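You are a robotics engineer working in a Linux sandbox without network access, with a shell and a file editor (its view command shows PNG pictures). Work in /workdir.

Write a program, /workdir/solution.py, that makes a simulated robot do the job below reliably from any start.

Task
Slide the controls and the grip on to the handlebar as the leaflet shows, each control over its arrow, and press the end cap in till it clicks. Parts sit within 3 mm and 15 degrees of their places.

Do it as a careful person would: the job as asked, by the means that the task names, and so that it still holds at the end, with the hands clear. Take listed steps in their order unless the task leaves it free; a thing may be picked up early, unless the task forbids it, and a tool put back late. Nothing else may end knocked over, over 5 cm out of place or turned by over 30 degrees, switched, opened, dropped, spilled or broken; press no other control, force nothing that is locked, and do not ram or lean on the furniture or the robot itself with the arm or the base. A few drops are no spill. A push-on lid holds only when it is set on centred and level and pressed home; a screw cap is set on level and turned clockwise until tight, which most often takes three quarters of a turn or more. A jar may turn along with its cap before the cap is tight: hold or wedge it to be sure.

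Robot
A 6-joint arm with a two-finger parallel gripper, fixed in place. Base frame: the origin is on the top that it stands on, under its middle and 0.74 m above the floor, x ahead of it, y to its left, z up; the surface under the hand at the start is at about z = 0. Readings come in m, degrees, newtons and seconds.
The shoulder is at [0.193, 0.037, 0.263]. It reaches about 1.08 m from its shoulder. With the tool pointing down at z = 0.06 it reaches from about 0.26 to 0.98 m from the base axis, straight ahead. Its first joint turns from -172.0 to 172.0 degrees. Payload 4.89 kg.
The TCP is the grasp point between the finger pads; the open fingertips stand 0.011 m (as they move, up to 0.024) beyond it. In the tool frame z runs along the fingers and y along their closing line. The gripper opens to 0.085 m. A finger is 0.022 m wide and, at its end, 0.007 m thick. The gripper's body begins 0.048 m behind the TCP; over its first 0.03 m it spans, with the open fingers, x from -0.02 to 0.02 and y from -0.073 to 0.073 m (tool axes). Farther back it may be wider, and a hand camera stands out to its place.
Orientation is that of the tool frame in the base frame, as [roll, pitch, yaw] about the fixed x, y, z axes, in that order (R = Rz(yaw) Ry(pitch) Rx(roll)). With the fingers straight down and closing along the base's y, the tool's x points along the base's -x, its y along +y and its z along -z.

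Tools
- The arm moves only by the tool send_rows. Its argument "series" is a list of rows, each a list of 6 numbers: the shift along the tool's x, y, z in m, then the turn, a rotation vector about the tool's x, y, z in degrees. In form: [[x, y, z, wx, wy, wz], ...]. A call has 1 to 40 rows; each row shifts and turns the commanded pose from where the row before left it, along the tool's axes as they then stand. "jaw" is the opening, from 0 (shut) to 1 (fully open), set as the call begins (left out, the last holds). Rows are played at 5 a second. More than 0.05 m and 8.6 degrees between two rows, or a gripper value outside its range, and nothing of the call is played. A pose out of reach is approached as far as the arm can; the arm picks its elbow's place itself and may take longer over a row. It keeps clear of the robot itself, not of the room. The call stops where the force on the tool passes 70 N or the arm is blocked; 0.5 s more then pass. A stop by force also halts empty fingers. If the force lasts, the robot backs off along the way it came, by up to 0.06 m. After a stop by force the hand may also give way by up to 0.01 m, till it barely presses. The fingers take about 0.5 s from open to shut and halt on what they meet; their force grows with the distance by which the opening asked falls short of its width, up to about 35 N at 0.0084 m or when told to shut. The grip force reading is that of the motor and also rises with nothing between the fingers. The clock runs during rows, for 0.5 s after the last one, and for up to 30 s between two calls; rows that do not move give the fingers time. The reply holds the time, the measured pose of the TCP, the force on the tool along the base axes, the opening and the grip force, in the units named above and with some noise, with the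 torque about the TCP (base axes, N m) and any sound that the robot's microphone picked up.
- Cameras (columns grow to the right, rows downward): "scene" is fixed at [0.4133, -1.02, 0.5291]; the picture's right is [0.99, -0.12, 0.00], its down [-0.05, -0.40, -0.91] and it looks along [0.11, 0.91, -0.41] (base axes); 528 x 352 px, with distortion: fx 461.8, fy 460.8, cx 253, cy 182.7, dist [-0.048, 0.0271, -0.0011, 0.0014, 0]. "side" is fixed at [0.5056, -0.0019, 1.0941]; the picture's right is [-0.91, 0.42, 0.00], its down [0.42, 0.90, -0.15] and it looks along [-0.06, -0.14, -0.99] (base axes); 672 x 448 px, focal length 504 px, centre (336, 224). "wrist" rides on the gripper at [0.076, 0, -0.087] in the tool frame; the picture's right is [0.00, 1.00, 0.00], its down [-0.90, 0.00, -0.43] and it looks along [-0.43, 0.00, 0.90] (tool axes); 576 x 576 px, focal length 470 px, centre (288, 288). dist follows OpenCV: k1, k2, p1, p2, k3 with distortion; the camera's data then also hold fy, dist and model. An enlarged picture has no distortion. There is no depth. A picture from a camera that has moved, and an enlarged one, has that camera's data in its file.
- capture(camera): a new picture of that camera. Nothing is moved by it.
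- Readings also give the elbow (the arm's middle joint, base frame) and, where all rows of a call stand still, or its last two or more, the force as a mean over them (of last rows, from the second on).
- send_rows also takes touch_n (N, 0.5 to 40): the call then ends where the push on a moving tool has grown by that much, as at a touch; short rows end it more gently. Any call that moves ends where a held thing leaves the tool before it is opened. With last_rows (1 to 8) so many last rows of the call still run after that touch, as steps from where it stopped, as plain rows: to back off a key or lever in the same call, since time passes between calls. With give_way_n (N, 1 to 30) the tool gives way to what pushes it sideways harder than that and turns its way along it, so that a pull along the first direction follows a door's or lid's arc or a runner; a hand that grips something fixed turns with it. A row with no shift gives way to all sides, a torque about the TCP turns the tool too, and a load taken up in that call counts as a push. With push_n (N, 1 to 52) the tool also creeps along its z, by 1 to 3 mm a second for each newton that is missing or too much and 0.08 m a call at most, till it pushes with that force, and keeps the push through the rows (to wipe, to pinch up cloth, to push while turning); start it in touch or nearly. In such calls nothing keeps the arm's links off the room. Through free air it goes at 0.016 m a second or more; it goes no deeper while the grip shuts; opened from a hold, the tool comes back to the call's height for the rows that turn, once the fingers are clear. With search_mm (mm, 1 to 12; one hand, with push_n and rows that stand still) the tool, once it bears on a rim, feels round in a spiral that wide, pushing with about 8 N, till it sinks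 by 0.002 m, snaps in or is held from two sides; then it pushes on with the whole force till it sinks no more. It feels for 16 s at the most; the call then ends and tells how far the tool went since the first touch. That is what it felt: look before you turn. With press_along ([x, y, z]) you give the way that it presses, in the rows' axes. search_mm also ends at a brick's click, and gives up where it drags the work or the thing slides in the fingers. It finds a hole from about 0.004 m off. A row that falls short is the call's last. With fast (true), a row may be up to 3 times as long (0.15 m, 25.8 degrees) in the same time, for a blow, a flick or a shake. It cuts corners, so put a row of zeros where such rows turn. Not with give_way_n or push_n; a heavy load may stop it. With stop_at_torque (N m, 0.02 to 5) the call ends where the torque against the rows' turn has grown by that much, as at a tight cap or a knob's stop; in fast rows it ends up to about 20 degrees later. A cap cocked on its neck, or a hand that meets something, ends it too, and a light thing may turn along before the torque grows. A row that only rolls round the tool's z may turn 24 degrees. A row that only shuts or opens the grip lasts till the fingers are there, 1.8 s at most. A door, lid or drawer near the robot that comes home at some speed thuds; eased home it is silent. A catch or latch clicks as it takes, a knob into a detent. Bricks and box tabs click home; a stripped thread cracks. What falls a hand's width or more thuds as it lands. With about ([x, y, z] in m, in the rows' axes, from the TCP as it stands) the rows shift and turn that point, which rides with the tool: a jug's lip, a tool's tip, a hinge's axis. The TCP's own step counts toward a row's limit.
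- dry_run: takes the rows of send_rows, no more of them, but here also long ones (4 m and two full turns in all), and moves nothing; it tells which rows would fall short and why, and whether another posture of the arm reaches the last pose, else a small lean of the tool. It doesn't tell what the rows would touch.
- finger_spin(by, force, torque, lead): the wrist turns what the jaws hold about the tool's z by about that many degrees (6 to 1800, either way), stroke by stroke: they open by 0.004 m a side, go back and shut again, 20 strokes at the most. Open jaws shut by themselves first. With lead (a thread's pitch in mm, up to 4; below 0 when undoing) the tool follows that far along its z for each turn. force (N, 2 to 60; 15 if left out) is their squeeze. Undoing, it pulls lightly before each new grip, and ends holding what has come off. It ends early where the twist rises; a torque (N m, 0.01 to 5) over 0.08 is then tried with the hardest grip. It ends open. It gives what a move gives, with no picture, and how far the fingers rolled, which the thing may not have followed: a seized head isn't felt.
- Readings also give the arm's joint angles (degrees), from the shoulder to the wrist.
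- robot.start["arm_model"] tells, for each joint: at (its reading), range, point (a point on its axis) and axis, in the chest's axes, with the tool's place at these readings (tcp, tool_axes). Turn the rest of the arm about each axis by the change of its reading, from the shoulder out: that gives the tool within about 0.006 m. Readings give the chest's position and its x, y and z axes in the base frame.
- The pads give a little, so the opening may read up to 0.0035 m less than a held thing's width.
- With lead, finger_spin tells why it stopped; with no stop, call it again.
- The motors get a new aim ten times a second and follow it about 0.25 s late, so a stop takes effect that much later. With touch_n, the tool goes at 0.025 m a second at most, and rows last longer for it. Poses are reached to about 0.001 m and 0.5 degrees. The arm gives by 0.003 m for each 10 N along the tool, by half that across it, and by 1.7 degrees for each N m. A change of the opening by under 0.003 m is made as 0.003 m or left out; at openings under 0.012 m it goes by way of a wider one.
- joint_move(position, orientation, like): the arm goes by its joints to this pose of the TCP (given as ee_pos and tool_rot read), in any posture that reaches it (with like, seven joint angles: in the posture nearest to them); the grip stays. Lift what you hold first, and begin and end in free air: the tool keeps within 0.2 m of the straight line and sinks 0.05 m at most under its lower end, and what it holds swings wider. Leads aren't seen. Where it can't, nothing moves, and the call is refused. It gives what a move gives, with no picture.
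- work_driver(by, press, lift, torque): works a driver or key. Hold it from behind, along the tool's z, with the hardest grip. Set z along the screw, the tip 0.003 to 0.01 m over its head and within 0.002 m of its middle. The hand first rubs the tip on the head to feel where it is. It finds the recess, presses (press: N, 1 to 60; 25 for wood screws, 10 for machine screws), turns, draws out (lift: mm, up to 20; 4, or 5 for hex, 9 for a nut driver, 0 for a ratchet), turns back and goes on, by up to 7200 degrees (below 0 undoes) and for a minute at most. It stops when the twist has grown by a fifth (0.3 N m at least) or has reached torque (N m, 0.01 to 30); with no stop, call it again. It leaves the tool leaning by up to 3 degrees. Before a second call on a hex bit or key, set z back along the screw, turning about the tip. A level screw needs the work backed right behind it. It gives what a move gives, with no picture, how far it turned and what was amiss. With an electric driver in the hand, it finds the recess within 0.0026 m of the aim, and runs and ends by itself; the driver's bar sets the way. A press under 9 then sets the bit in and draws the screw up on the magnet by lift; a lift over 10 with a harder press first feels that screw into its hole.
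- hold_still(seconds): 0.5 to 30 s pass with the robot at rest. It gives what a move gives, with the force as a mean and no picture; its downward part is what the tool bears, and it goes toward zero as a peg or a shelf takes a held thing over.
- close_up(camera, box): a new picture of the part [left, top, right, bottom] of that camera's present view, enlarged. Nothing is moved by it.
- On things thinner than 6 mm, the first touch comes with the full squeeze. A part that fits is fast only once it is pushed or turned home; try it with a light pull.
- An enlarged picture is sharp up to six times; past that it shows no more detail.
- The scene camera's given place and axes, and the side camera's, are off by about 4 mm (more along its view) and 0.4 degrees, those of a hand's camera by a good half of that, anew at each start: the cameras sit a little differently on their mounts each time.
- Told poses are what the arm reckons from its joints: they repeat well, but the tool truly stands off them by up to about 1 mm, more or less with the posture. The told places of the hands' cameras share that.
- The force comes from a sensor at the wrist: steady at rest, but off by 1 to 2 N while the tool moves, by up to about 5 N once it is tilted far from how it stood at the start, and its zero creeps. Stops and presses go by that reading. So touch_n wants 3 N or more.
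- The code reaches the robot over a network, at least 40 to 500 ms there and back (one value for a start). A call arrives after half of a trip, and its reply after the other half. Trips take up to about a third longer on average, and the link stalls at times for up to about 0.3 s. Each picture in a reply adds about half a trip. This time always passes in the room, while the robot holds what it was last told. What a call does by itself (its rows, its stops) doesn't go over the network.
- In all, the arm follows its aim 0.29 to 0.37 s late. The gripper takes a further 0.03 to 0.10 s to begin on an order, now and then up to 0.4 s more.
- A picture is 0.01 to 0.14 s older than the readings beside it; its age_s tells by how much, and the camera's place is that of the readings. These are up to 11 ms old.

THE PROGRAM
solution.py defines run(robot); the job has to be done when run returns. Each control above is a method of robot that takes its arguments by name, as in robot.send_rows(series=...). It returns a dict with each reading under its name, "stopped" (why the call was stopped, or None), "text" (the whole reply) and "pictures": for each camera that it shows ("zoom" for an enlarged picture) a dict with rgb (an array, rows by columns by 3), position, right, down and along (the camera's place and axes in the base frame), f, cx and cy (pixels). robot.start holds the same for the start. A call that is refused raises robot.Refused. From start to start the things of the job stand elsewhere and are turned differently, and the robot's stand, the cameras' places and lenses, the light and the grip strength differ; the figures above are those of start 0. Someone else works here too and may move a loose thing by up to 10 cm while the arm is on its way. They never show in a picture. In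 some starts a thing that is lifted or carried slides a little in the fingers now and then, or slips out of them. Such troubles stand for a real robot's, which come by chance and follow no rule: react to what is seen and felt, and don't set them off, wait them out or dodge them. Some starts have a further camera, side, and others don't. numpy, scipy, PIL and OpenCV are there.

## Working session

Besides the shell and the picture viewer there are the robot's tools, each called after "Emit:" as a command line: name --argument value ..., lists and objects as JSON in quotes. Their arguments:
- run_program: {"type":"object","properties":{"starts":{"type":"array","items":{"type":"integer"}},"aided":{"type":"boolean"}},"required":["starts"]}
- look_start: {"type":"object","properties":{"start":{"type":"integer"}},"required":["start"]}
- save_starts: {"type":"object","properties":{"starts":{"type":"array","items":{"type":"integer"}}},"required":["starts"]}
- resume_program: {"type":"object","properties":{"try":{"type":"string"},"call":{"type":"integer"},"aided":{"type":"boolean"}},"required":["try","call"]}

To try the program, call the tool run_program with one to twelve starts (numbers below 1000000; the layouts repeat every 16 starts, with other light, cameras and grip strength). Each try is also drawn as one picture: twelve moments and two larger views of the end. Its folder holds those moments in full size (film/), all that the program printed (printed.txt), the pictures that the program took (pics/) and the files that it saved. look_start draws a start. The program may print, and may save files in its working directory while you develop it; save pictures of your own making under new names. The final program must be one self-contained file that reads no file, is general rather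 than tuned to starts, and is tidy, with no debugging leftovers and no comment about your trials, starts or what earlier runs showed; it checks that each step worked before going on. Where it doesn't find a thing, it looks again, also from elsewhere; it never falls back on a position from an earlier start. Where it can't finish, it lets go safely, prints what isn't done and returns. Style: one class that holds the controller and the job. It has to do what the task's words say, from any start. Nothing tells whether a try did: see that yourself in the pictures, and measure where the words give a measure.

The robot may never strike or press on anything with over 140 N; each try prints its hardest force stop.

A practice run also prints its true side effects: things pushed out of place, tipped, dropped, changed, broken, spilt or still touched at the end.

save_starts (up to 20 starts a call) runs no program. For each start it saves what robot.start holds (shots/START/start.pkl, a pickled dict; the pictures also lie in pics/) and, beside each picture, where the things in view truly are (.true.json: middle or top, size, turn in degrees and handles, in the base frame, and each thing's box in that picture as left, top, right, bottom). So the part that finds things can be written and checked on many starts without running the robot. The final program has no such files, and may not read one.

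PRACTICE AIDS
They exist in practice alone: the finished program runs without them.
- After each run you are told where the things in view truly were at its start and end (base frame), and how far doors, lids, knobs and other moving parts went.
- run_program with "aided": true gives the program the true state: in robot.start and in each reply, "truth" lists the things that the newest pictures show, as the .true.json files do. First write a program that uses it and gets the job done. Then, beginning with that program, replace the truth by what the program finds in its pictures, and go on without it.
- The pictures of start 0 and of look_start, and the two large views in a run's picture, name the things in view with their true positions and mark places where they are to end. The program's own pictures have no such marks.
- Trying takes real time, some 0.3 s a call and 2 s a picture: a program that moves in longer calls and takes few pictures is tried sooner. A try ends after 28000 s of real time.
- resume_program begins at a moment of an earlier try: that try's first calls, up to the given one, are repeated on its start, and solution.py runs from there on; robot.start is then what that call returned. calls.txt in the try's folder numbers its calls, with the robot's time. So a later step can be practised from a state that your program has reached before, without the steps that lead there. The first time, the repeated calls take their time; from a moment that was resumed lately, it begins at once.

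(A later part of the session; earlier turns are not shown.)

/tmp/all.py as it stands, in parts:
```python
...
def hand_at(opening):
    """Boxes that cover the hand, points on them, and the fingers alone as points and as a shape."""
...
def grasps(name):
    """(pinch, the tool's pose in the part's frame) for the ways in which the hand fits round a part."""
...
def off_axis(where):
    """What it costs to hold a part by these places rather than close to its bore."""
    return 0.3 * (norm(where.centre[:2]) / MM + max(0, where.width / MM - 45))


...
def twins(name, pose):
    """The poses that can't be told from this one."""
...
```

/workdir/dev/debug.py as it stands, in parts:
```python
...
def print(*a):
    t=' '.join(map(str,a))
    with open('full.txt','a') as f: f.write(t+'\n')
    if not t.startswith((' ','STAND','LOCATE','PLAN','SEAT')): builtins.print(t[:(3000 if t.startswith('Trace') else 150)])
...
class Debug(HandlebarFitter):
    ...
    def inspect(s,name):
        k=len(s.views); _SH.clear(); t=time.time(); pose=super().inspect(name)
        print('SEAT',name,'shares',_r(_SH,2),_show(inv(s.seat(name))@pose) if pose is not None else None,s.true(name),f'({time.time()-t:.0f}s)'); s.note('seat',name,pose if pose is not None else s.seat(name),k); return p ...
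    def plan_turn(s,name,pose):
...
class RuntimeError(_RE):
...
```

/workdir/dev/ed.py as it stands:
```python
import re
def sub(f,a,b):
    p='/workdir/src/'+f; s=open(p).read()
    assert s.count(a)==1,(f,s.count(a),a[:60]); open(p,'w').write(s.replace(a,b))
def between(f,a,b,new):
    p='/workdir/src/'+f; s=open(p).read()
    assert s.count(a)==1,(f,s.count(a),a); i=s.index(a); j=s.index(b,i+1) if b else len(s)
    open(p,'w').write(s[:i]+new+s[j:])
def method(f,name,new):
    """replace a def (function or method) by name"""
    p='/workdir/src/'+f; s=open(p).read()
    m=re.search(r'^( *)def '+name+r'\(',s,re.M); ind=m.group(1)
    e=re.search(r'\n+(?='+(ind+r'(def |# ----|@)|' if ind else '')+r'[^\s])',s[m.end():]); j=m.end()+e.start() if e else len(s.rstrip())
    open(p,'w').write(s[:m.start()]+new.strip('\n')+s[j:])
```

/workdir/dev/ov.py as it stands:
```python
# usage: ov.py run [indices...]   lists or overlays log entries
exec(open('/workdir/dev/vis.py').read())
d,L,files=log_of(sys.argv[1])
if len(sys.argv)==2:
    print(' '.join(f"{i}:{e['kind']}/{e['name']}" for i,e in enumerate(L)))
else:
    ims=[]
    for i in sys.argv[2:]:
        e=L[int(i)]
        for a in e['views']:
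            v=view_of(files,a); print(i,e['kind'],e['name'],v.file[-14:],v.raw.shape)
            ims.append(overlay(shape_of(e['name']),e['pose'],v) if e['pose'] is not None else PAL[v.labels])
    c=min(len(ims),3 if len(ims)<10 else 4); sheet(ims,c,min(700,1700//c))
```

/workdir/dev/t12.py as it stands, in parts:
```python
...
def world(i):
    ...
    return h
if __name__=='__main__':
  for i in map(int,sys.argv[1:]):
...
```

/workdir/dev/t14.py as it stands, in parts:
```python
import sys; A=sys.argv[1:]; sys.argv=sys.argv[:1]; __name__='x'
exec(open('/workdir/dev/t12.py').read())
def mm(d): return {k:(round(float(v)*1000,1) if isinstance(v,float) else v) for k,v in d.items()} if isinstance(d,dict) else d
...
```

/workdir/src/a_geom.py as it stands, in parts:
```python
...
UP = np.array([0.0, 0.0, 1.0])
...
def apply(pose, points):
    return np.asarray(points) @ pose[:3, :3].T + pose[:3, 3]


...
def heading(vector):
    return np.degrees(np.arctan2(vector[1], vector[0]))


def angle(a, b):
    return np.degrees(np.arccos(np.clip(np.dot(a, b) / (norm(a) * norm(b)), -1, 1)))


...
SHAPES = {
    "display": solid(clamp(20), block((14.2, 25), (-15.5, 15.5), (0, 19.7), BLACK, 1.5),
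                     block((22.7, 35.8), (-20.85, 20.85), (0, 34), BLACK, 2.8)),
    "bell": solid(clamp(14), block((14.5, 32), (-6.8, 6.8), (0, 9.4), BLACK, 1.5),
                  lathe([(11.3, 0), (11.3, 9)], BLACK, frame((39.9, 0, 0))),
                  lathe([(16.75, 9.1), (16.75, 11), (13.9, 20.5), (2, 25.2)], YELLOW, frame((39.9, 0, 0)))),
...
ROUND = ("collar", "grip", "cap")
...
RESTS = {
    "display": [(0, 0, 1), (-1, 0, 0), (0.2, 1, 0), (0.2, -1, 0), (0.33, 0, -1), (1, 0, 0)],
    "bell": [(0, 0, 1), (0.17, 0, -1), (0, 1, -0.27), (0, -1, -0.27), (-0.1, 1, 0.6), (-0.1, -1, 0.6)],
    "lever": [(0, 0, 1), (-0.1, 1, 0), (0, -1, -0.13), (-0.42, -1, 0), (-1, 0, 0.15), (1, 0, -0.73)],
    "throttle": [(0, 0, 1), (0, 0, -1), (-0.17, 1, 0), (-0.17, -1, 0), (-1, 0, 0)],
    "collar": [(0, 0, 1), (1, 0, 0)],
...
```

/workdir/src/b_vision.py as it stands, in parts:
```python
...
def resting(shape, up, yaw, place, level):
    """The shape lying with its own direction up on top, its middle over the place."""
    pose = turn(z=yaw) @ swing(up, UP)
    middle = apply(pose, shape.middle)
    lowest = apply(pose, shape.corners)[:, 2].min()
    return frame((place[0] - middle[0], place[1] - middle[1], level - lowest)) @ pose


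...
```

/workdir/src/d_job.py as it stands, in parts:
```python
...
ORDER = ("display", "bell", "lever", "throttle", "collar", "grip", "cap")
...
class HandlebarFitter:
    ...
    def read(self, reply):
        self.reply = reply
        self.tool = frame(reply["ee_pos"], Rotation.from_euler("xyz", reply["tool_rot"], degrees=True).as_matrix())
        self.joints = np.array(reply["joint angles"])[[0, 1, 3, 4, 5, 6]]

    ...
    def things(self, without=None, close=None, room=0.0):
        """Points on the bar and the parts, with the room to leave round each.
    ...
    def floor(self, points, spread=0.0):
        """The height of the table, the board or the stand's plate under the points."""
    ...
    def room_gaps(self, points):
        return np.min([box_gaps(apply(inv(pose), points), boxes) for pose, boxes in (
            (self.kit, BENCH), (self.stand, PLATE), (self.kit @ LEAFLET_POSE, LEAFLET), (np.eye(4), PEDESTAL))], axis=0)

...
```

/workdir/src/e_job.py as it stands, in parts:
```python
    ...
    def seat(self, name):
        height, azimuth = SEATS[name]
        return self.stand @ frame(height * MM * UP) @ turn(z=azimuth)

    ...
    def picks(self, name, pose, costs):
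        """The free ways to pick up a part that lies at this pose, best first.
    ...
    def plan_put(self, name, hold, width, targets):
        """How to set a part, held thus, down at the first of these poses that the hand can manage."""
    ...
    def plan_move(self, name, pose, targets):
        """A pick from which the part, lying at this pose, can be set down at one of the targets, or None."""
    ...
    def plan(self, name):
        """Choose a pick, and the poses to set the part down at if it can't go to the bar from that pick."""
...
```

```bash
cd /workdir && cat > dev/t22.py <<'E'
# random drops: t22.py seed count [names]
import sys; A=sys.argv[1:]; sys.argv=sys.argv[:1]
exec(open('/workdir/dev/t12.py').read())
def case(seed,names):
    rng=np.random.default_rng(seed); i=rng.integers(16); h=world(i); n=rng.choice(names); sh=SHAPES[n]
    for m in ORDER[:ORDER.index(n)]: del h.loose[m]; h.fitted[m]=h.seat(m)
    up=RESTS[n][rng.integers(len(RESTS[n]))]; home=h.loose[n][:3,3]
    while True:
        p=home+(h.stand[:3,3]-home)*rng.uniform()+rng.normal(size=3)*0.05
        T=resting(sh,up,rng.uniform(0,360),p,float(h.floor(p))); sk=apply(T,sh.skin)
        if h.things(n).tree.query(sk)[0].min()>0.001 and h.room_gaps(sk).min()>-0.0005: break
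    h.loose[n]=T; return h,n,i,up
if __name__=='__main__':
  for seed in range(int(A[0]),int(A[0])+int(A[1])):
    h,n,i,up=case(seed,A[2:] or ORDER); sh=SHAPES[n]; out=f'{seed} L{i} {n} {up} at {np.round(apply(inv(h.kit)@h.loose[n],sh.middle)[:2]*1000).tolist()}'; t=time.time()
    for k in range(5):
        try: p,tg=h.plan(n)
        except RuntimeError as e: out+=f' FAIL {e}'; break
        if not tg: out+=' mount'; break
        T=h.plan_put(n,p.hold,p.width,tg).target; u=T[2,:3]; out+=f' -> {np.round(u,1).tolist()}'
        if n not in ROUND and min(angle(u,r) for r in RESTS[n])>5: T=resting(sh,UP,heading(T[:3,0]),T[:3,3],float(h.floor(T[:3,3]))); out+='(topple)'
        h.loose[n]=T
    else: out+=' LOOP'
    print(out,f'{time.time()-t:.0f}s',flush=True)
E
(timeout 560 python3 dev/t22.py 0 60 > /tmp/p1.txt 2>&1 & timeout 560 python3 dev/t22.py 100 60 > /tmp/p2.txt 2>&1; wait); cat /tmp/p1.txt /tmp/p2.txt | sed 's/-0\.0/0/g; s/0\.0/0/g'
```

```text
0 L13 collar (1, 0, 0) at [-160, 55.0] mount 6s
1 L7 throttle (-0.17, -1, 0) at [123.0, -86.0] -> [0, 0, 1.0] mount 16s
2 L13 bell (0, 0, 1) at [126.0, -125.0] mount 6s
3 L12 display (-1, 0, 0) at [-41.0, -35.0] -> [0, 0, 1.0] mount 6s
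4 L11 cap (1, 0, 0.67) at [-68.0, 71.0] mount 1s
5 L10 grip (0, 0, 1) at [63.0, 62.0] mount 1s
6 L7 throttle (-0.17, 1, 0) at [158.0, -126.0] -> [-0.2, 1.0, 0] -> [0, 0, 1.0] mount 27s
7 L15 collar (1, 0, 0) at [-41.0, -24.0] FAIL the hand can't get at it 25s
8 L11 lever (-0.1, 1, 0) at [-160, -35.0] -> [0, 0, 1.0] mount 11s
9 L6 cap (1, 0, 0.67) at [208.0, 260] mount 1s
10 L12 cap (0, 0, -1) at [49.0, 38.0] -> [1.0, 0, 0] mount 4s
11 L2 display (0.33, 0, -1) at [-96.0, 35.0] -> [0.3, 0, -0.9] -> [-1.0, 0, 0] mount 13s
12 L9 bell (-0.1, -1, 0.6) at [69.0, -193.0] -> [0, 0, 1.0] mount 14s
13 L14 cap (1, 0, 0.67) at [144.0, 143.0] mount 1s
14 L2 grip (1, 0, 0) at [237.0, 58.0] -> [0, 0, 1.0] mount 2s
15 L14 collar (1, 0, 0) at [-142.0, 38.0] mount 5s
16 L8 throttle (-1, 0, 0) at [246.0, 67.0] mount 5s
17 L11 grip (0, 0, 1) at [126.0, -105.0] mount 0s
18 L14 lever (-0.1, 1, 0) at [-344.0, 27.0] -> [-0.1, 1.0, 0] -> [0, 0, 1.0] mount 19s
19 L9 lever (0, -1, -0.13) at [-180, -16.0] -> [0, 0, 1.0] mount 9s
20 L14 bell (0.17, 0, -1) at [-117.0, -86.0] -> [0.9, 0, 0.4](topple) mount 14s
21 L4 grip (0, 0, 1) at [145.0, 57.0] mount 0s
22 L12 lever (-0.42, -1, 0) at [-297.0, -49.0] -> [0, 0, 1.0] mount 10s
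23 L0 collar (0, 0, 1) at [39.0, 196.0] mount 5s
24 L6 lever (-1, 0, 0.15) at [-323.0, -52.0] mount 3s
25 L8 bell (-0.1, -1, 0.6) at [33.0, -223.0] -> [0, 0, 1.0] mount 13s
26 L13 throttle (-0.17, 1, 0) at [151.0, -188.0] -> [-0.2, 1.0, 0] -> [0, 0, 1.0] mount 28s
27 L0 collar (0, 0, 1) at [88.0, 90] mount 5s
28 L10 grip (0, 0, 1) at [-62.0, -64.0] mount 1s
29 L14 display (0.2, -1, 0) at [-104.0, -32.0] -> [0.2, -1.0, 0] -> [0, 0, 1.0] mount 25s
30 L1 bell (-0.1, 1, 0.6) at [46.0, -113.0] -> [0, 0, 1.0] mount 14s
31 L8 cap (0, 0, -1) at [163.0, 88.0] -> [1.0, 0, 0] mount 5s
32 L14 bell (-0.1, -1, 0.6) at [-90, -174.0] -> [0, 0, 1.0] mount 14s
33 L14 throttle (0, 0, -1) at [224.0, 44.0] -> [0, 0, -1.0] -> [0.9, 0, 0.4](topple) mount 24s
34 L1 display (0, 0, 1) at [-204.0, 8.0] mount 2s
35 L1 lever (-1, 0, 0.15) at [-54.0, -74.0] mount 3s
36 L6 bell (0, 1, -0.27) at [-36.0, 16.0] -> [0, 1.0, -0.3] -> [0, 0, 1.0] mount 30s
37 L2 collar (1, 0, 0) at [-34.0, 93.0] mount 6s
38 L3 throttle (0, 0, -1) at [50, -21.0] -> [0, 0, -1.0] -> [0, 0, -1.0] -> [0, 0, -1.0] -> [0, 0, -1.0] -> [0, 0, -1.0] LOOP 53s
39 L15 throttle (0, 0, -1) at [223.0, -65.0] -> [0.9, 0, 0.4](topple) mount 14s
40 L8 grip (0, 0, 1) at [189.0, 59.0] mount 0s
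41 L10 cap (1, 0, 0.67) at [236.0, 48.0] mount 1s
42 L1 grip (1, 0, 0) at [56.0, 47.0] -> [0, 0, 1.0] mount 2s
43 L8 collar (0, 0, 1) at [-104.0, -99.0] mount 5s
44 L10 display (0.33, 0, -1) at [-128.0, 44.0] -> [0.3, 0, -0.9] -> [-1.0, 0, 0] mount 18s
45 L14 collar (1, 0, 0) at [1.0, 45.0] mount 6s
46 L8 cap (0, 0, 1) at [146.0, 55.0] mount 0s
47 L1 grip (1, 0, 0) at [236.0, 81.0] -> [0, 0, 1.0] mount 3s
48 L2 lever (0, -1, -0.13) at [-181.0, 4.0] -> [0, 0, 1.0] mount 10s
49 L0 lever (1, 0, -0.73) at [-223.0, -31.0] -> [0.8, 0, -0.6] -> [0.8, 0, -0.6] -> [0.8, 0, -0.6] -> [0.8, 0, -0.6] -> [0.8, 0, -0.6] LOOP 36s
50 L12 grip (1, 0, 0) at [231.0, 0] -> [0, 0, 1.0] mount 1s
51 L6 cap (1, 0, 0.67) at [167.0, 139.0] mount 1s
52 L15 collar (0, 0, 1) at [-70, 59.0] mount 5s
53 L12 display (0.33, 0, -1) at [-156.0, -70] -> [0.3, 0, -0.9] -> [0.3, 0, -0.9] -> [0.3, 0, -0.9] -> [0.3, 0, -0.9] -> [0.3, 0, -0.9] LOOP 20s
100 L12 grip (0, 0, 1) at [238.0, 80] mount 0s
101 L4 cap (1, 0, 0) at [63.0, 21.0] -> [1.0, 0, 0] mount 7s
102 L7 bell (0, -1, -0.27) at [60, -6.0] -> [0, -1.0, -0.3] -> [0, 0, 1.0] mount 24s
103 L8 lever (0, 0, 1) at [-293.0, 55.0] mount 4s
104 L11 grip (0, 0, 1) at [183.0, 12.0] mount 0s
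105 L4 collar (1, 0, 0) at [-198.0, 93.0] mount 5s
106 L8 cap (0, 0, -1) at [176.0, 201.0] -> [1.0, 0, 0] mount 4s
107 L1 collar (1, 0, 0) at [-143.0, 73.0] mount 6s
108 L0 grip (1, 0, 0) at [189.0, 59.0] -> [0, 0, 1.0] mount 1s
109 L8 throttle (0, 0, -1) at [131.0, -16.0] -> [0.9, 0, 0.4](topple) mount 16s
110 L9 cap (1, 0, 0) at [3.0, 107.0] mount 2s
111 L7 bell (-0.1, 1, 0.6) at [99.0, -62.0] -> [0, 0, 1.0] mount 14s
112 L3 display (0.33, 0, -1) at [-219.0, -47.0] -> [0.3, 0, -0.9] -> [-1.0, 0, 0] mount 17s
113 L4 display (0.33, 0, -1) at [-277.0, -114.0] -> [0.3, 0, -0.9] -> [-1.0, 0, 0] mount 13s
114 L2 grip (1, 0, 0) at [128.0, 18.0] -> [0, 0, 1.0] mount 3s
115 L10 collar (0, 0, 1) at [-44.0, 48.0] mount 5s
116 L3 bell (0, -1, -0.27) at [-64.0, -112.0] -> [0.9, 0, 0.4](topple) -> [0, 0, 1.0] mount 25s
117 L2 cap (0, 0, -1) at [-55.0, 64.0] -> [1.0, 0, 0] mount 6s
118 L6 cap (1, 0, 0) at [24.0, 45.0] FAIL the hand can't get at it 6s
119 L6 cap (1, 0, 0) at [157.0, 54.0] mount 1s
120 L5 grip (0, 0, 1) at [190, 82.0] mount 0s
121 L4 collar (0, 0, 1) at [-130, 34.0] mount 5s
122 L13 grip (0, 0, 1) at [106.0, 60] mount 1s
123 L0 collar (1, 0, 0) at [13.0, 177.0] mount 5s
124 L14 grip (1, 0, 0) at [-66.0, -14.0] -> [0, 0, 1.0] mount 2s
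125 L7 grip (0, 0, 1) at [173.0, 103.0] mount 1s
126 L4 display (0, 0, 1) at [-127.0, 37.0] -> [0, 0, 1.0] mount 7s
127 L8 display (0.2, -1, 0) at [-23.0, -50] -> [0, 0, 1.0] mount 7s
128 L11 collar (1, 0, 0) at [-55.0, 33.0] mount 5s
129 L8 lever (-0.1, 1, 0) at [-270, 99.0] -> [-0.1, 1.0, 0] -> [0, 0, 1.0] mount 21s
130 L11 throttle (0, 0, -1) at [170, -62.0] -> [0.9, 0, 0.4](topple) mount 15s
131 L7 collar (0, 0, 1) at [63.0, -23.0] mount 6s
132 L13 display (0, 0, 1) at [46.0, -44.0] -> [0, 0, 1.0] mount 7s
133 L8 cap (0, 0, 1) at [-26.0, 70] mount 2s
134 L12 cap (0, 0, -1) at [126.0, 43.0] -> [1.0, 0, 0] mount 4s
135 L7 throttle (-1, 0, 0) at [88.0, -148.0] mount 6s
136 L15 display (0.2, -1, 0) at [183.0, 35.0] -> [0.2, -1.0, 0] -> [0, 0, 1.0] mount 26s
137 L7 cap (0, 0, 1) at [85.0, 105.0] mount 2s
138 L10 collar (1, 0, 0) at [-82.0, 11.0] mount 6s
139 L7 lever (-1, 0, 0.15) at [-163.0, -21.0] mount 3s
140 L10 collar (1, 0, 0) at [45.0, 151.0] -> [1.0, 0, 0] mount 15s
141 L6 grip (1, 0, 0) at [176.0, -58.0] -> [0, 0, 1.0] mount 1s
142 L0 display (0.2, -1, 0) at [-67.0, 17.0] -> [0, 0, 1.0] mount 8s
143 L14 lever (-1, 0, 0.15) at [-86.0, -42.0] mount 3s
144 L5 grip (0, 0, 1) at [278.0, 73.0] mount 0s
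145 L8 collar (0, 0, 1) at [-42.0, -29.0] -> [0, 0, 1.0] mount 22s
146 L14 grip (0, 0, 1) at [39.0, -63.0] mount 1s
147 L0 cap (0, 0, -1) at [39.0, -25.0] -> [1.0, 0, 0] mount 3s
148 L1 collar (0, 0, 1) at [-56.0, -8.0] mount 6s
149 L4 display (0.33, 0, -1) at [2.0, 63.0] -> [0.3, 0, -0.9] -> [-1.0, 0, 0] mount 13s
150 L8 display (0.2, -1, 0) at [-192.0, -19.0] -> [0, 0, 1.0] mount 7s
151 L11 throttle (-1, 0, 0) at [172.0, -44.0] mount 5s
152 L10 bell (0, 1, -0.27) at [96.0, -125.0] -> [0, 0, 1.0] mount 14s
153 L11 cap (1, 0, 0) at [21.0, 157.0] mount 0s
154 L4 collar (1, 0, 0) at [-250, 54.0] mount 5s
155 L1 lever (1, 0, -0.73) at [-172.0, -107.0] -> [0.8, 0, -0.6] -> [-0.1, 1.0, 0] -> [0, 0, 1.0] mount 23s
156 L15 display (0, 0, 1) at [111.0, -106.0] mount 2s
157 L0 bell (-0.1, -1, 0.6) at [195.0, -30] -> [0, 0, 1.0] mount 13s
158 L6 cap (0, 0, 1) at [-4.0, 60] mount 3s
159 L14 grip (0, 0, 1) at [66.0, -101.0] mount 1s
```

```bash
cd /workdir && cat > /tmp/e.py <<'E'
exec(open('/workdir/dev/ed.py').read())
between('a_geom.py','# Ways to set down',None,'''# Set down on its ring's edge like this, a part tips over on to its foot.
TIPPING = (1, 0, 0.4)
''')
method('e_job.py','plan_move','''
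    def moves(self, name, pose, targets):
        """The picks from which the part, lying at this pose, can be set down at one of the targets."""
        costs = {}
        for number, (where, grasp) in enumerate(grasps(name) if targets else []):
            tool = targets[0] @ grasp
            lowest = apply(tool, hand_at(round(where.width + 0.01, 3)).points)[:, 2].min()
            if tool[2, 2] < -0.35 and lowest > apply(targets[0], SHAPES[name].corners)[:, 2].min() - 0.003:
                costs[number] = off_axis(where)
        for pick in itertools.islice(self.picks(name, pose, costs), 60):
            if self.plan_put(name, pick.hold, pick.width, targets):
                yield pick

    def plan_detour(self, name, costs, places, upright):
        """For a part that can't be stood up at once: a pick, and ways to lay it down from which that can be done."""
        pose, stages, fallback = self.loose[name], [upright], None
        present = min(RESTS[name], key=lambda up: angle(up, twins(name, pose)[0][2, :3]))
        nearer = [up for up in RESTS[name] + [TIPPING] if 0 < angle(up, UP) < angle(present, UP) - 25]

        def onward(target):
            ways = [self.picks(name, target, costs)] + [self.moves(name, target, stage) for stage in stages]
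            return any(itertools.chain(*ways))

        for up in nearer + [present]:
            targets = [resting(SHAPES[name], up, yaw, place, place[2]) for place in places for yaw in range(0, 360, 30)]
            untried = list(targets)
            for pick in itertools.islice(self.moves(name, pose, targets), 6):
                fallback = fallback or (pick, targets)
                while put := self.plan_put(name, pick.hold, pick.width, untried):
                    if up == TIPPING or onward(put.target):
                        return pick, [put.target] + targets
                    untried = [target for target in untried if target is not put.target]
            stages.append(targets)
        if fallback is None:
            raise RuntimeError("the hand can't get at it")
        return fallback
''')
between('e_job.py','        pick = self.plan_move(name, pose, upright)','    # ---- handling','''        pick = next(self.moves(name, pose, upright), None)
        if pick:
            return pick, upright
        return (direct, None) if direct else self.plan_detour(name, costs, places[:3], upright)

''')
E
python3 /tmp/e.py; sed -i 's/for seed in range(int(A\[0\]),int(A\[0\])+int(A\[1\])):/for seed in (map(int,A[0].split(",")) if "," in A[0] else range(int(A[0]),int(A[0])+int(A[1]))):/' dev/t22.py
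(timeout 560 python3 dev/t22.py 6,11,33,38,49,53,18 0 > /tmp/p1.txt 2>&1 & timeout 560 python3 dev/t22.py 112,113,116,149,155,136,44,36 0 > /tmp/p2.txt 2>&1; wait); cat /tmp/p1.txt /tmp/p2.txt | sed 's/-0\.0/0/g; s/0\.0/0/g'
```

```text
6 L7 throttle (-0.17, 1, 0) at [158.0, -126.0] -> [-0.2, 1.0, 0] -> [0, 0, 1.0] mount 25s
11 L2 display (0.33, 0, -1) at [-96.0, 35.0] -> [1.0, 0, 0] mount 8s
33 L14 throttle (0, 0, -1) at [224.0, 44.0] -> [-1.0, 0, 0] mount 13s
38 L3 throttle (0, 0, -1) at [50, -21.0] -> [-1.0, 0, 0] mount 14s
49 L0 lever (1, 0, -0.73) at [-223.0, -31.0] -> [0.9, 0, 0.4](topple) mount 11s
53 L12 display (0.33, 0, -1) at [-156.0, -70] -> [1.0, 0, 0] -> [0, 0, 1.0] mount 8s
18 L14 lever (-0.1, 1, 0) at [-344.0, 27.0] -> [-0.1, 1.0, 0] -> [0, 0, 1.0] mount 16s
112 L3 display (0.33, 0, -1) at [-219.0, -47.0] -> [0.3, 0, -0.9] -> [-1.0, 0, 0] mount 14s
113 L4 display (0.33, 0, -1) at [-277.0, -114.0] -> [1.0, 0, 0] mount 6s
116 L3 bell (0, -1, -0.27) at [-64.0, -112.0] -> [-0.1, -0.9, 0.5] -> [0, 0, 1.0] mount 24s
149 L4 display (0.33, 0, -1) at [2.0, 63.0] -> [0.3, 0, -0.9] -> [-1.0, 0, 0] mount 12s
155 L1 lever (1, 0, -0.73) at [-172.0, -107.0] -> [0, -1.0, -0.1] -> [0, 0, 1.0] mount 15s
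136 L15 display (0.2, -1, 0) at [183.0, 35.0] -> [0.2, -1.0, 0] -> [0, 0, 1.0] mount 12s
44 L10 display (0.33, 0, -1) at [-128.0, 44.0] -> [1.0, 0, 0] mount 7s
36 L6 bell (0, 1, -0.27) at [-36.0, 16.0] -> [-0.1, 0.9, 0.5] mount 15s
```

```bash
cd /workdir && ls runs/019_start5; python3 dev/ov.py /workdir/runs/019_start5 | tr ' ' '\n' | grep -n error | head -5; grep -n -B12 -m1 "no free way" runs/019_start5/printed.txt runs/019_start5/full.txt | cut -c1-220
```

```text
calls.txt
film
film.png
full.txt
log.pkl
pics
printed.txt
solution.py
15:14:error/it_isn't_where
59:58:error/the_bar's_end_
72:71:error/the_bar's_end_
73:72:error/there_is_no_fr
74:73:error/there_is_no_fr
runs/019_start5/printed.txt-1-bell: it isn't where it was
runs/019_start5/printed.txt-2-grip: the bar's end can't be seen past it
runs/019_start5/printed.txt-3-grip: the bar's end can't be seen past it
runs/019_start5/printed.txt:4:grip: there is no free way for the arm
--
runs/019_start5/full.txt-346-    #337 t810 n9  p[428.9, 3.6, 164.1] F[-1.3, -0.4, 0.3] w85.3   
runs/019_start5/full.txt-347-LOCATE grip merit 0.89 share 0.96 [388.5, -22.7, 25.3] yaw -92.4 up [85.9, 4.1] tilt 89.8 TRUE [346.0, -20.0] z[2.0, 48.0] yaw 174.0 tilt 90 (0.0s)
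runs/019_start5/full.txt-348-PLAN grip cost -16.4 lean -23 az 0 w 32.0 open 48 q [-25.0, 18.0, 142.0, 139.0, 97.0, 162.0] direct (2.3s)
runs/019_start5/full.txt-349-    #339 t815 n4 {'jaw': 0.56} p[428.8, 3.7, 164.2] F[-1.4, -0.3, 0.2] w47.9   
runs/019_start5/full.txt-350-    #340 t817 n6  p[348.8, -19.1, 98.2] F[-1.8, -1.0, 0.1] w47.9   
runs/019_start5/full.txt-351-    #342 t819 n2  p[348.5, -18.4, 74.2] F[-1.3, -1.1, 0.4] w47.9   
runs/019_start5/full.txt-352-    #343 t822 n9 {'touch_n': 6.0} p[349.1, -18.7, 37.6] F[-1.2, -1.0, 0.4] w47.9   
runs/019_start5/full.txt-353-    #344 t823 n4 {'jaw': 0.28} p[349.2, -18.8, 38.0] F[-1.3, -1.0, 0.6] w28.1   
runs/019_start5/full.txt-354-  TAKE share [0.99] shift [0.4, 0.2, 0.4] w 0.0281
runs/019_start5/full.txt-355-    #345 t825 n5  p[348.9, -18.7, 88.5] F[-1.4, -0.9, -0.7] w28.1   
runs/019_start5/full.txt-356-  HOLD grip change [-10.5, 1.1, -4.1, 0.1, 1.4, -0.5] shares [0.82] in tool [-41.3, 1.1, 41.7] axis -0.3 [294.9, -14.4, 65.9] yaw 149.9 up [88.7, 0.5] tilt 88.8 TRUE [345.0, -18.0] z[53.0, 98
runs/019_start5/full.txt-357-grip: the bar's end can't be seen past it
runs/019_start5/full.txt:358:grip: there is no free way for the arm
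```

```bash
cd /workdir; wc -l src/*.py dev/*.py; cat dev/build.sh; cat src/a_geom.py
```

```text
   196 src/a_geom.py
   242 src/b_vision.py
   197 src/c_arm.py
   332 src/d_job.py
   630 src/e_job.py
    13 dev/b1.py
    11 dev/b2.py
    17 dev/b3.py
    23 dev/b4.py
    50 dev/base.py
    46 dev/bundle.py
    25 dev/c1.py
    11 dev/c2.py
   103 dev/debug.py
    14 dev/e1.py
   237 dev/e10.py
     5 dev/e11.py
    62 dev/e12.py
    34 dev/e13.py
     9 dev/e2.py
    22 dev/e3.py
    19 dev/e4.py
   347 dev/e5.py
   116 dev/e6.py
    62 dev/e7.py
    79 dev/e8.py
    28 dev/e9.py
    14 dev/ed.py
    36 dev/kin.py
    23 dev/lay.py
    11 dev/mont.py
    13 dev/ov.py
     7 dev/raw.py
    24 dev/t1.py
    14 dev/t10.py
     9 dev/t11.py
    30 dev/t12.py
    15 dev/t13.py
    17 dev/t14.py
    18 dev/t15.py
     8 dev/t16.py
    13 dev/t17.py
    25 dev/t18.py
    15 dev/t19.py
    19 dev/t2.py
    18 dev/t20.py
    11 dev/t21.py
    24 dev/t22.py
     9 dev/t3.py
    10 dev/t4.py
    10 dev/t5.py
     8 dev/t6.py
    17 dev/t7.py
    15 dev/t8.py
    14 dev/t9.py
    21 dev/util.py
    55 dev/vis.py
     9 dev/x1.py
    12 dev/x2.py
    11 dev/x3.py
     9 dev/x4.py
    15 dev/x5.py
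    16 dev/x6.py
    21 dev/xbase.py
  3546 total
#!/bin/bash
cd /workdir; cat src/[a-y]_*.py > solution.py; [ "$1" != final ] && cat dev/debug.py $1 >> solution.py; python3 -c "import ast;ast.parse(open('/workdir/solution.py').read())"; wc -l solution.py
"""Fit the handlebar kit: display, bell, brake lever, throttle, collar, grip and end cap.

Poses are 4x4 matrices in metres; shapes are written in millimetres.  A part's frame has its
origin in the middle of its bore's lower end, z along the bore and x towards its body.  The
stand's frame lies on the table under the bar, with x along the THROTTLE arrow.
"""
import collections
import functools
import heapq
import itertools
from types import SimpleNamespace

import cv2
import numpy as np
from numpy.linalg import inv, norm
from scipy.spatial import ConvexHull, cKDTree
from scipy.spatial.transform import Rotation

MM = 0.001
UP = np.array([0.0, 0.0, 1.0])


# ------------------------------------------------------------------------------------ poses

def frame(origin=(0, 0, 0), axes=np.eye(3)):
    pose = np.eye(4)
    pose[:3, :3], pose[:3, 3] = axes, origin
    return pose


def turn(x=0.0, y=0.0, z=0.0):
    """The pose turned by this rotation vector, in degrees."""
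    return frame(axes=cv2.Rodrigues(np.radians([x, y, z], dtype=float))[0])


def twist(step):
    """The pose of a shift (m) and a rotation vector (degrees), as in a row."""
    return frame(step[:3]) @ turn(*step[3:6])


def step_between(start, end):
    """The shift and the rotation vector from one pose to another, in the first one's axes."""
    change = inv(start) @ end
    return np.r_[change[:3, 3], Rotation.from_matrix(change[:3, :3]).as_rotvec(degrees=True)]


def apply(pose, points):
    return np.asarray(points) @ pose[:3, :3].T + pose[:3, 3]


def raised(pose, height):
    return frame(height * UP) @ pose


def heading(vector):
    return np.degrees(np.arctan2(vector[1], vector[0]))


def angle(a, b):
    return np.degrees(np.arccos(np.clip(np.dot(a, b) / (norm(a) * norm(b)), -1, 1)))


def swing(a, b):
    """The shortest turn that takes direction a to direction b."""
    axis = np.cross(a, b)
    return turn(*angle(a, b) * (axis / norm(axis) if norm(axis) > 1e-9 else np.array([0, 1, 0])))


def hand_axes(azimuth, lean):
    """A hand with its camera towards the azimuth and its body leaning away from that side."""
    return turn(z=azimuth) @ turn(x=180) @ turn(y=lean)


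# ----------------------------------------------------------------------------------- shapes

PLAIN, BLACK, YELLOW, BROWN, RED, BLUE, GREEN, GREY = range(8)
FAMILY = np.array([PLAIN, BLACK, RED, RED, RED, BLUE, GREEN, GREY])


def block(x, y, z, colour, bevel=0.0):
    """A box with rounded edges, as a list of one convex piece."""
    ball = np.array([d for d in itertools.product((-1, 0, 1), repeat=3) if any(d)], float)
    ball *= bevel / norm(ball, axis=1, keepdims=True)
    core = itertools.product(*[(low + bevel, high - bevel) for low, high in (x, y, z)])
    return [(np.concatenate([corner + ball for corner in core]), colour)]


def circle(radius, z, count=32):
    around = np.linspace(0, 2 * np.pi, count + 1)
    return np.c_[radius * np.cos(around), radius * np.sin(around), np.full(count + 1, z)]


def lathe(profile, colour, place=np.eye(4)):
    """A convex body of revolution from (radius, height) pairs."""
    return [(apply(place, np.concatenate([circle(r, z) for r, z in profile])), colour)]


def tube(inner, outer, height, colour, base=0.0, bevel=0.0):
    wall = [(inner, 0), (inner, height), (outer, bevel), (outer, height - bevel), (outer - bevel, 0),
            (outer - bevel, height)]
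    rims = np.array([circle(r, base + z) for r, z in wall])
    return [(rims[:, k:k + 2].reshape(-1, 3), colour) for k in range(rims.shape[1] - 1)]


def strip(path, half_x, half_y, colour):
    """A bent bar along (x, z) points."""
    cuts = [[(x + a, b, z) for a in (-half_x, half_x) for b in (-half_y, half_y)] for x, z in path]
    return [(np.array(low + high, float), colour) for low, high in zip(cuts, cuts[1:])]


def solid(*groups, spacing=2.5):
    """Join convex pieces into a shape with corners for drawing and skin points for touching."""
    corners, colours, skin = [], [], []
    for points, colour in itertools.chain(*groups):
        points = np.unique(np.round(points, 3), axis=0)
        hull = ConvexHull(points)
        corners.append(points[hull.vertices] * MM)
        colours.append(colour)
        for a, b, c in points[hull.simplices]:
            n = int(max(norm(b - a), norm(c - a), norm(c - b)) / spacing) + 1
            i, j = np.triu_indices(n + 1)
            skin.append(a + np.outer(i / n, b - a) + np.outer(1 - j / n, c - a))
    skin = np.concatenate(skin)
    skin = skin[np.unique(np.round(skin / spacing), axis=0, return_index=True)[1]] * MM
    ends = np.cumsum([0] + [len(c) for c in corners])
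    coloured = np.concatenate([c for c, colour in zip(corners, colours) if colour != GREY] or corners)
    return SimpleNamespace(
        corners=np.concatenate(corners), spans=list(zip(ends, ends[1:])), colours=colours,
        centres=np.array([c.mean(0) for c in corners]), skin=skin,
        middle=(coloured.min(0) + coloured.max(0)) / 2, radius=norm(np.ptp(coloured, axis=0)) / 2)


def squashed(shape, share):
    """The shape as it looks when it is pressed to this share of its width along y."""
    return SimpleNamespace(**{**vars(shape), "corners": shape.corners * (1, share, 1)})


def clamp(height):
    """The clamp ring that three of the controls share, with its screw lug."""
    return tube(11.4, 15.4, height, BLACK) + block((-21.3, -14), (-4.85, 4.85), (0.9, height - 0.9), BLACK, 1)


def arrow(azimuth, colour):
    """One quarter of the stand's label: an arrow and the dark border beyond it."""
    z = (22, 22.1)
    flat = [(x, y, level) for x, y in ((25.4, -15.2), (25.4, 15.2), (46.75, 0)) for level in z]
    pieces = [(np.array(flat), colour)] + block((70.4, 72), (-72, 72), z, BLACK) + block((72, 73), (-73, 73), z, GREY)
    return [(apply(turn(z=azimuth), points), shade) for points, shade in pieces]


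BLADE = [(49, 20), (55, 30), (56.5, 40), (55.3, 50), (53.3, 60), (52, 78), (53, 90), (55.5, 100), (63, 122), (64, 129)]
SHAPES = {
    "display": solid(clamp(20), block((14.2, 25), (-15.5, 15.5), (0, 19.7), BLACK, 1.5),
                     block((22.7, 35.8), (-20.85, 20.85), (0, 34), BLACK, 2.8)),
    "bell": solid(clamp(14), block((14.5, 32), (-6.8, 6.8), (0, 9.4), BLACK, 1.5),
                  lathe([(11.3, 0), (11.3, 9)], BLACK, frame((39.9, 0, 0))),
                  lathe([(16.75, 9.1), (16.75, 11), (13.9, 20.5), (2, 25.2)], YELLOW, frame((39.9, 0, 0)))),
    "lever": solid(clamp(20), block((14.5, 55.4), (-7.55, 7.55), (0, 19.8), BLACK, 1.5),
                   lathe([(4.7, 7), (4.7, 19.6)], YELLOW, frame((27.9, 0, 10.4)) @ turn(x=-90)),
                   strip(BLADE, 4.6, 5.5, GREY)),
    "throttle": solid(tube(11.4, 19.35, 22, BLACK), block((18, 33), (-5.8, 5.8), (0, 20.2), BLACK, 1.5),
                      block((31.2, 49.7), (-10.8, 10.8), (0, 20.5), BLUE, 3.6)),
    "collar": solid(tube(11.4, 17.4, 10, RED, bevel=0.7)),
    "grip": solid(lathe([(16.3, 0), (16.3, 5)], BROWN), lathe([(15.6, 5), (15.6, 84)], BROWN),
                  lathe([(16.3, 84), (16.3, 90)], BROWN),
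                  lathe([(11.4, -0.02), (11.4, 0)], BLACK), lathe([(11.4, 90), (11.4, 90.02)], BLACK)),
    "cap": solid(lathe([(7, 0), (8.3, 3), (8.3, 14)], RED), lathe([(15.95, 14), (15.95, 21.8), (14, 24)], RED)),
}
# The polished walls of the red parts mirror what is round them, so close views go by their faces alone.
FACES = {
    **SHAPES,
    "collar": solid(tube(11.4, 17.2, 0.1, RED), tube(11.4, 17.4, 9.2, GREY, 0.4), tube(11.4, 17.2, 0.1, RED, 9.9)),
    "cap": solid(lathe([(7, 0), (8.3, 3), (8.3, 14)], RED), lathe([(15.95, 14), (15.95, 14.1)], RED),
                 lathe([(15.95, 14.1), (15.95, 21.8)], GREY), lathe([(15.95, 21.8), (14, 24)], RED)),
}
ARROWS = {BLUE: 0, BLACK: 90, YELLOW: 180, GREEN: 270}
BAR = solid(lathe([(21, 22), (21, 49)], GREY), lathe([(11.1, 49), (11.1, 226)], GREY))
LABEL = solid(*[arrow(azimuth, colour) for colour, azimuth in ARROWS.items()], spacing=50)
BORE = solid(lathe([(8.9, 225.95), (8.9, 226)], BLACK))
LABEL_TOP = 22 * MM
BAR_TOP = 226 * MM
ROUND = ("collar", "grip", "cap")
MARK = {"display": BLACK, "bell": YELLOW, "lever": BLACK, "throttle": BLUE,
        "collar": RED, "grip": BROWN, "cap": RED}
# The ways a part can lie, each as the direction of its own frame that is then on top.
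RESTS = {
    "display": [(0, 0, 1), (-1, 0, 0), (0.2, 1, 0), (0.2, -1, 0), (0.33, 0, -1), (1, 0, 0)],
    "bell": [(0, 0, 1), (0.17, 0, -1), (0, 1, -0.27), (0, -1, -0.27), (-0.1, 1, 0.6), (-0.1, -1, 0.6)],
    "lever": [(0, 0, 1), (-0.1, 1, 0), (0, -1, -0.13), (-0.42, -1, 0), (-1, 0, 0.15), (1, 0, -0.73)],
    "throttle": [(0, 0, 1), (0, 0, -1), (-0.17, 1, 0), (-0.17, -1, 0), (-1, 0, 0)],
    "collar": [(0, 0, 1), (1, 0, 0)],
    "grip": [(0, 0, 1), (1, 0, 0)],
    "cap": [(0, 0, 1), (0, 0, -1), (1, 0, 0), (1, 0, 0.67)],
}
# Set down on its ring's edge like this, a part tips over on to its foot.
TIPPING = (1, 0, 0.4)
```

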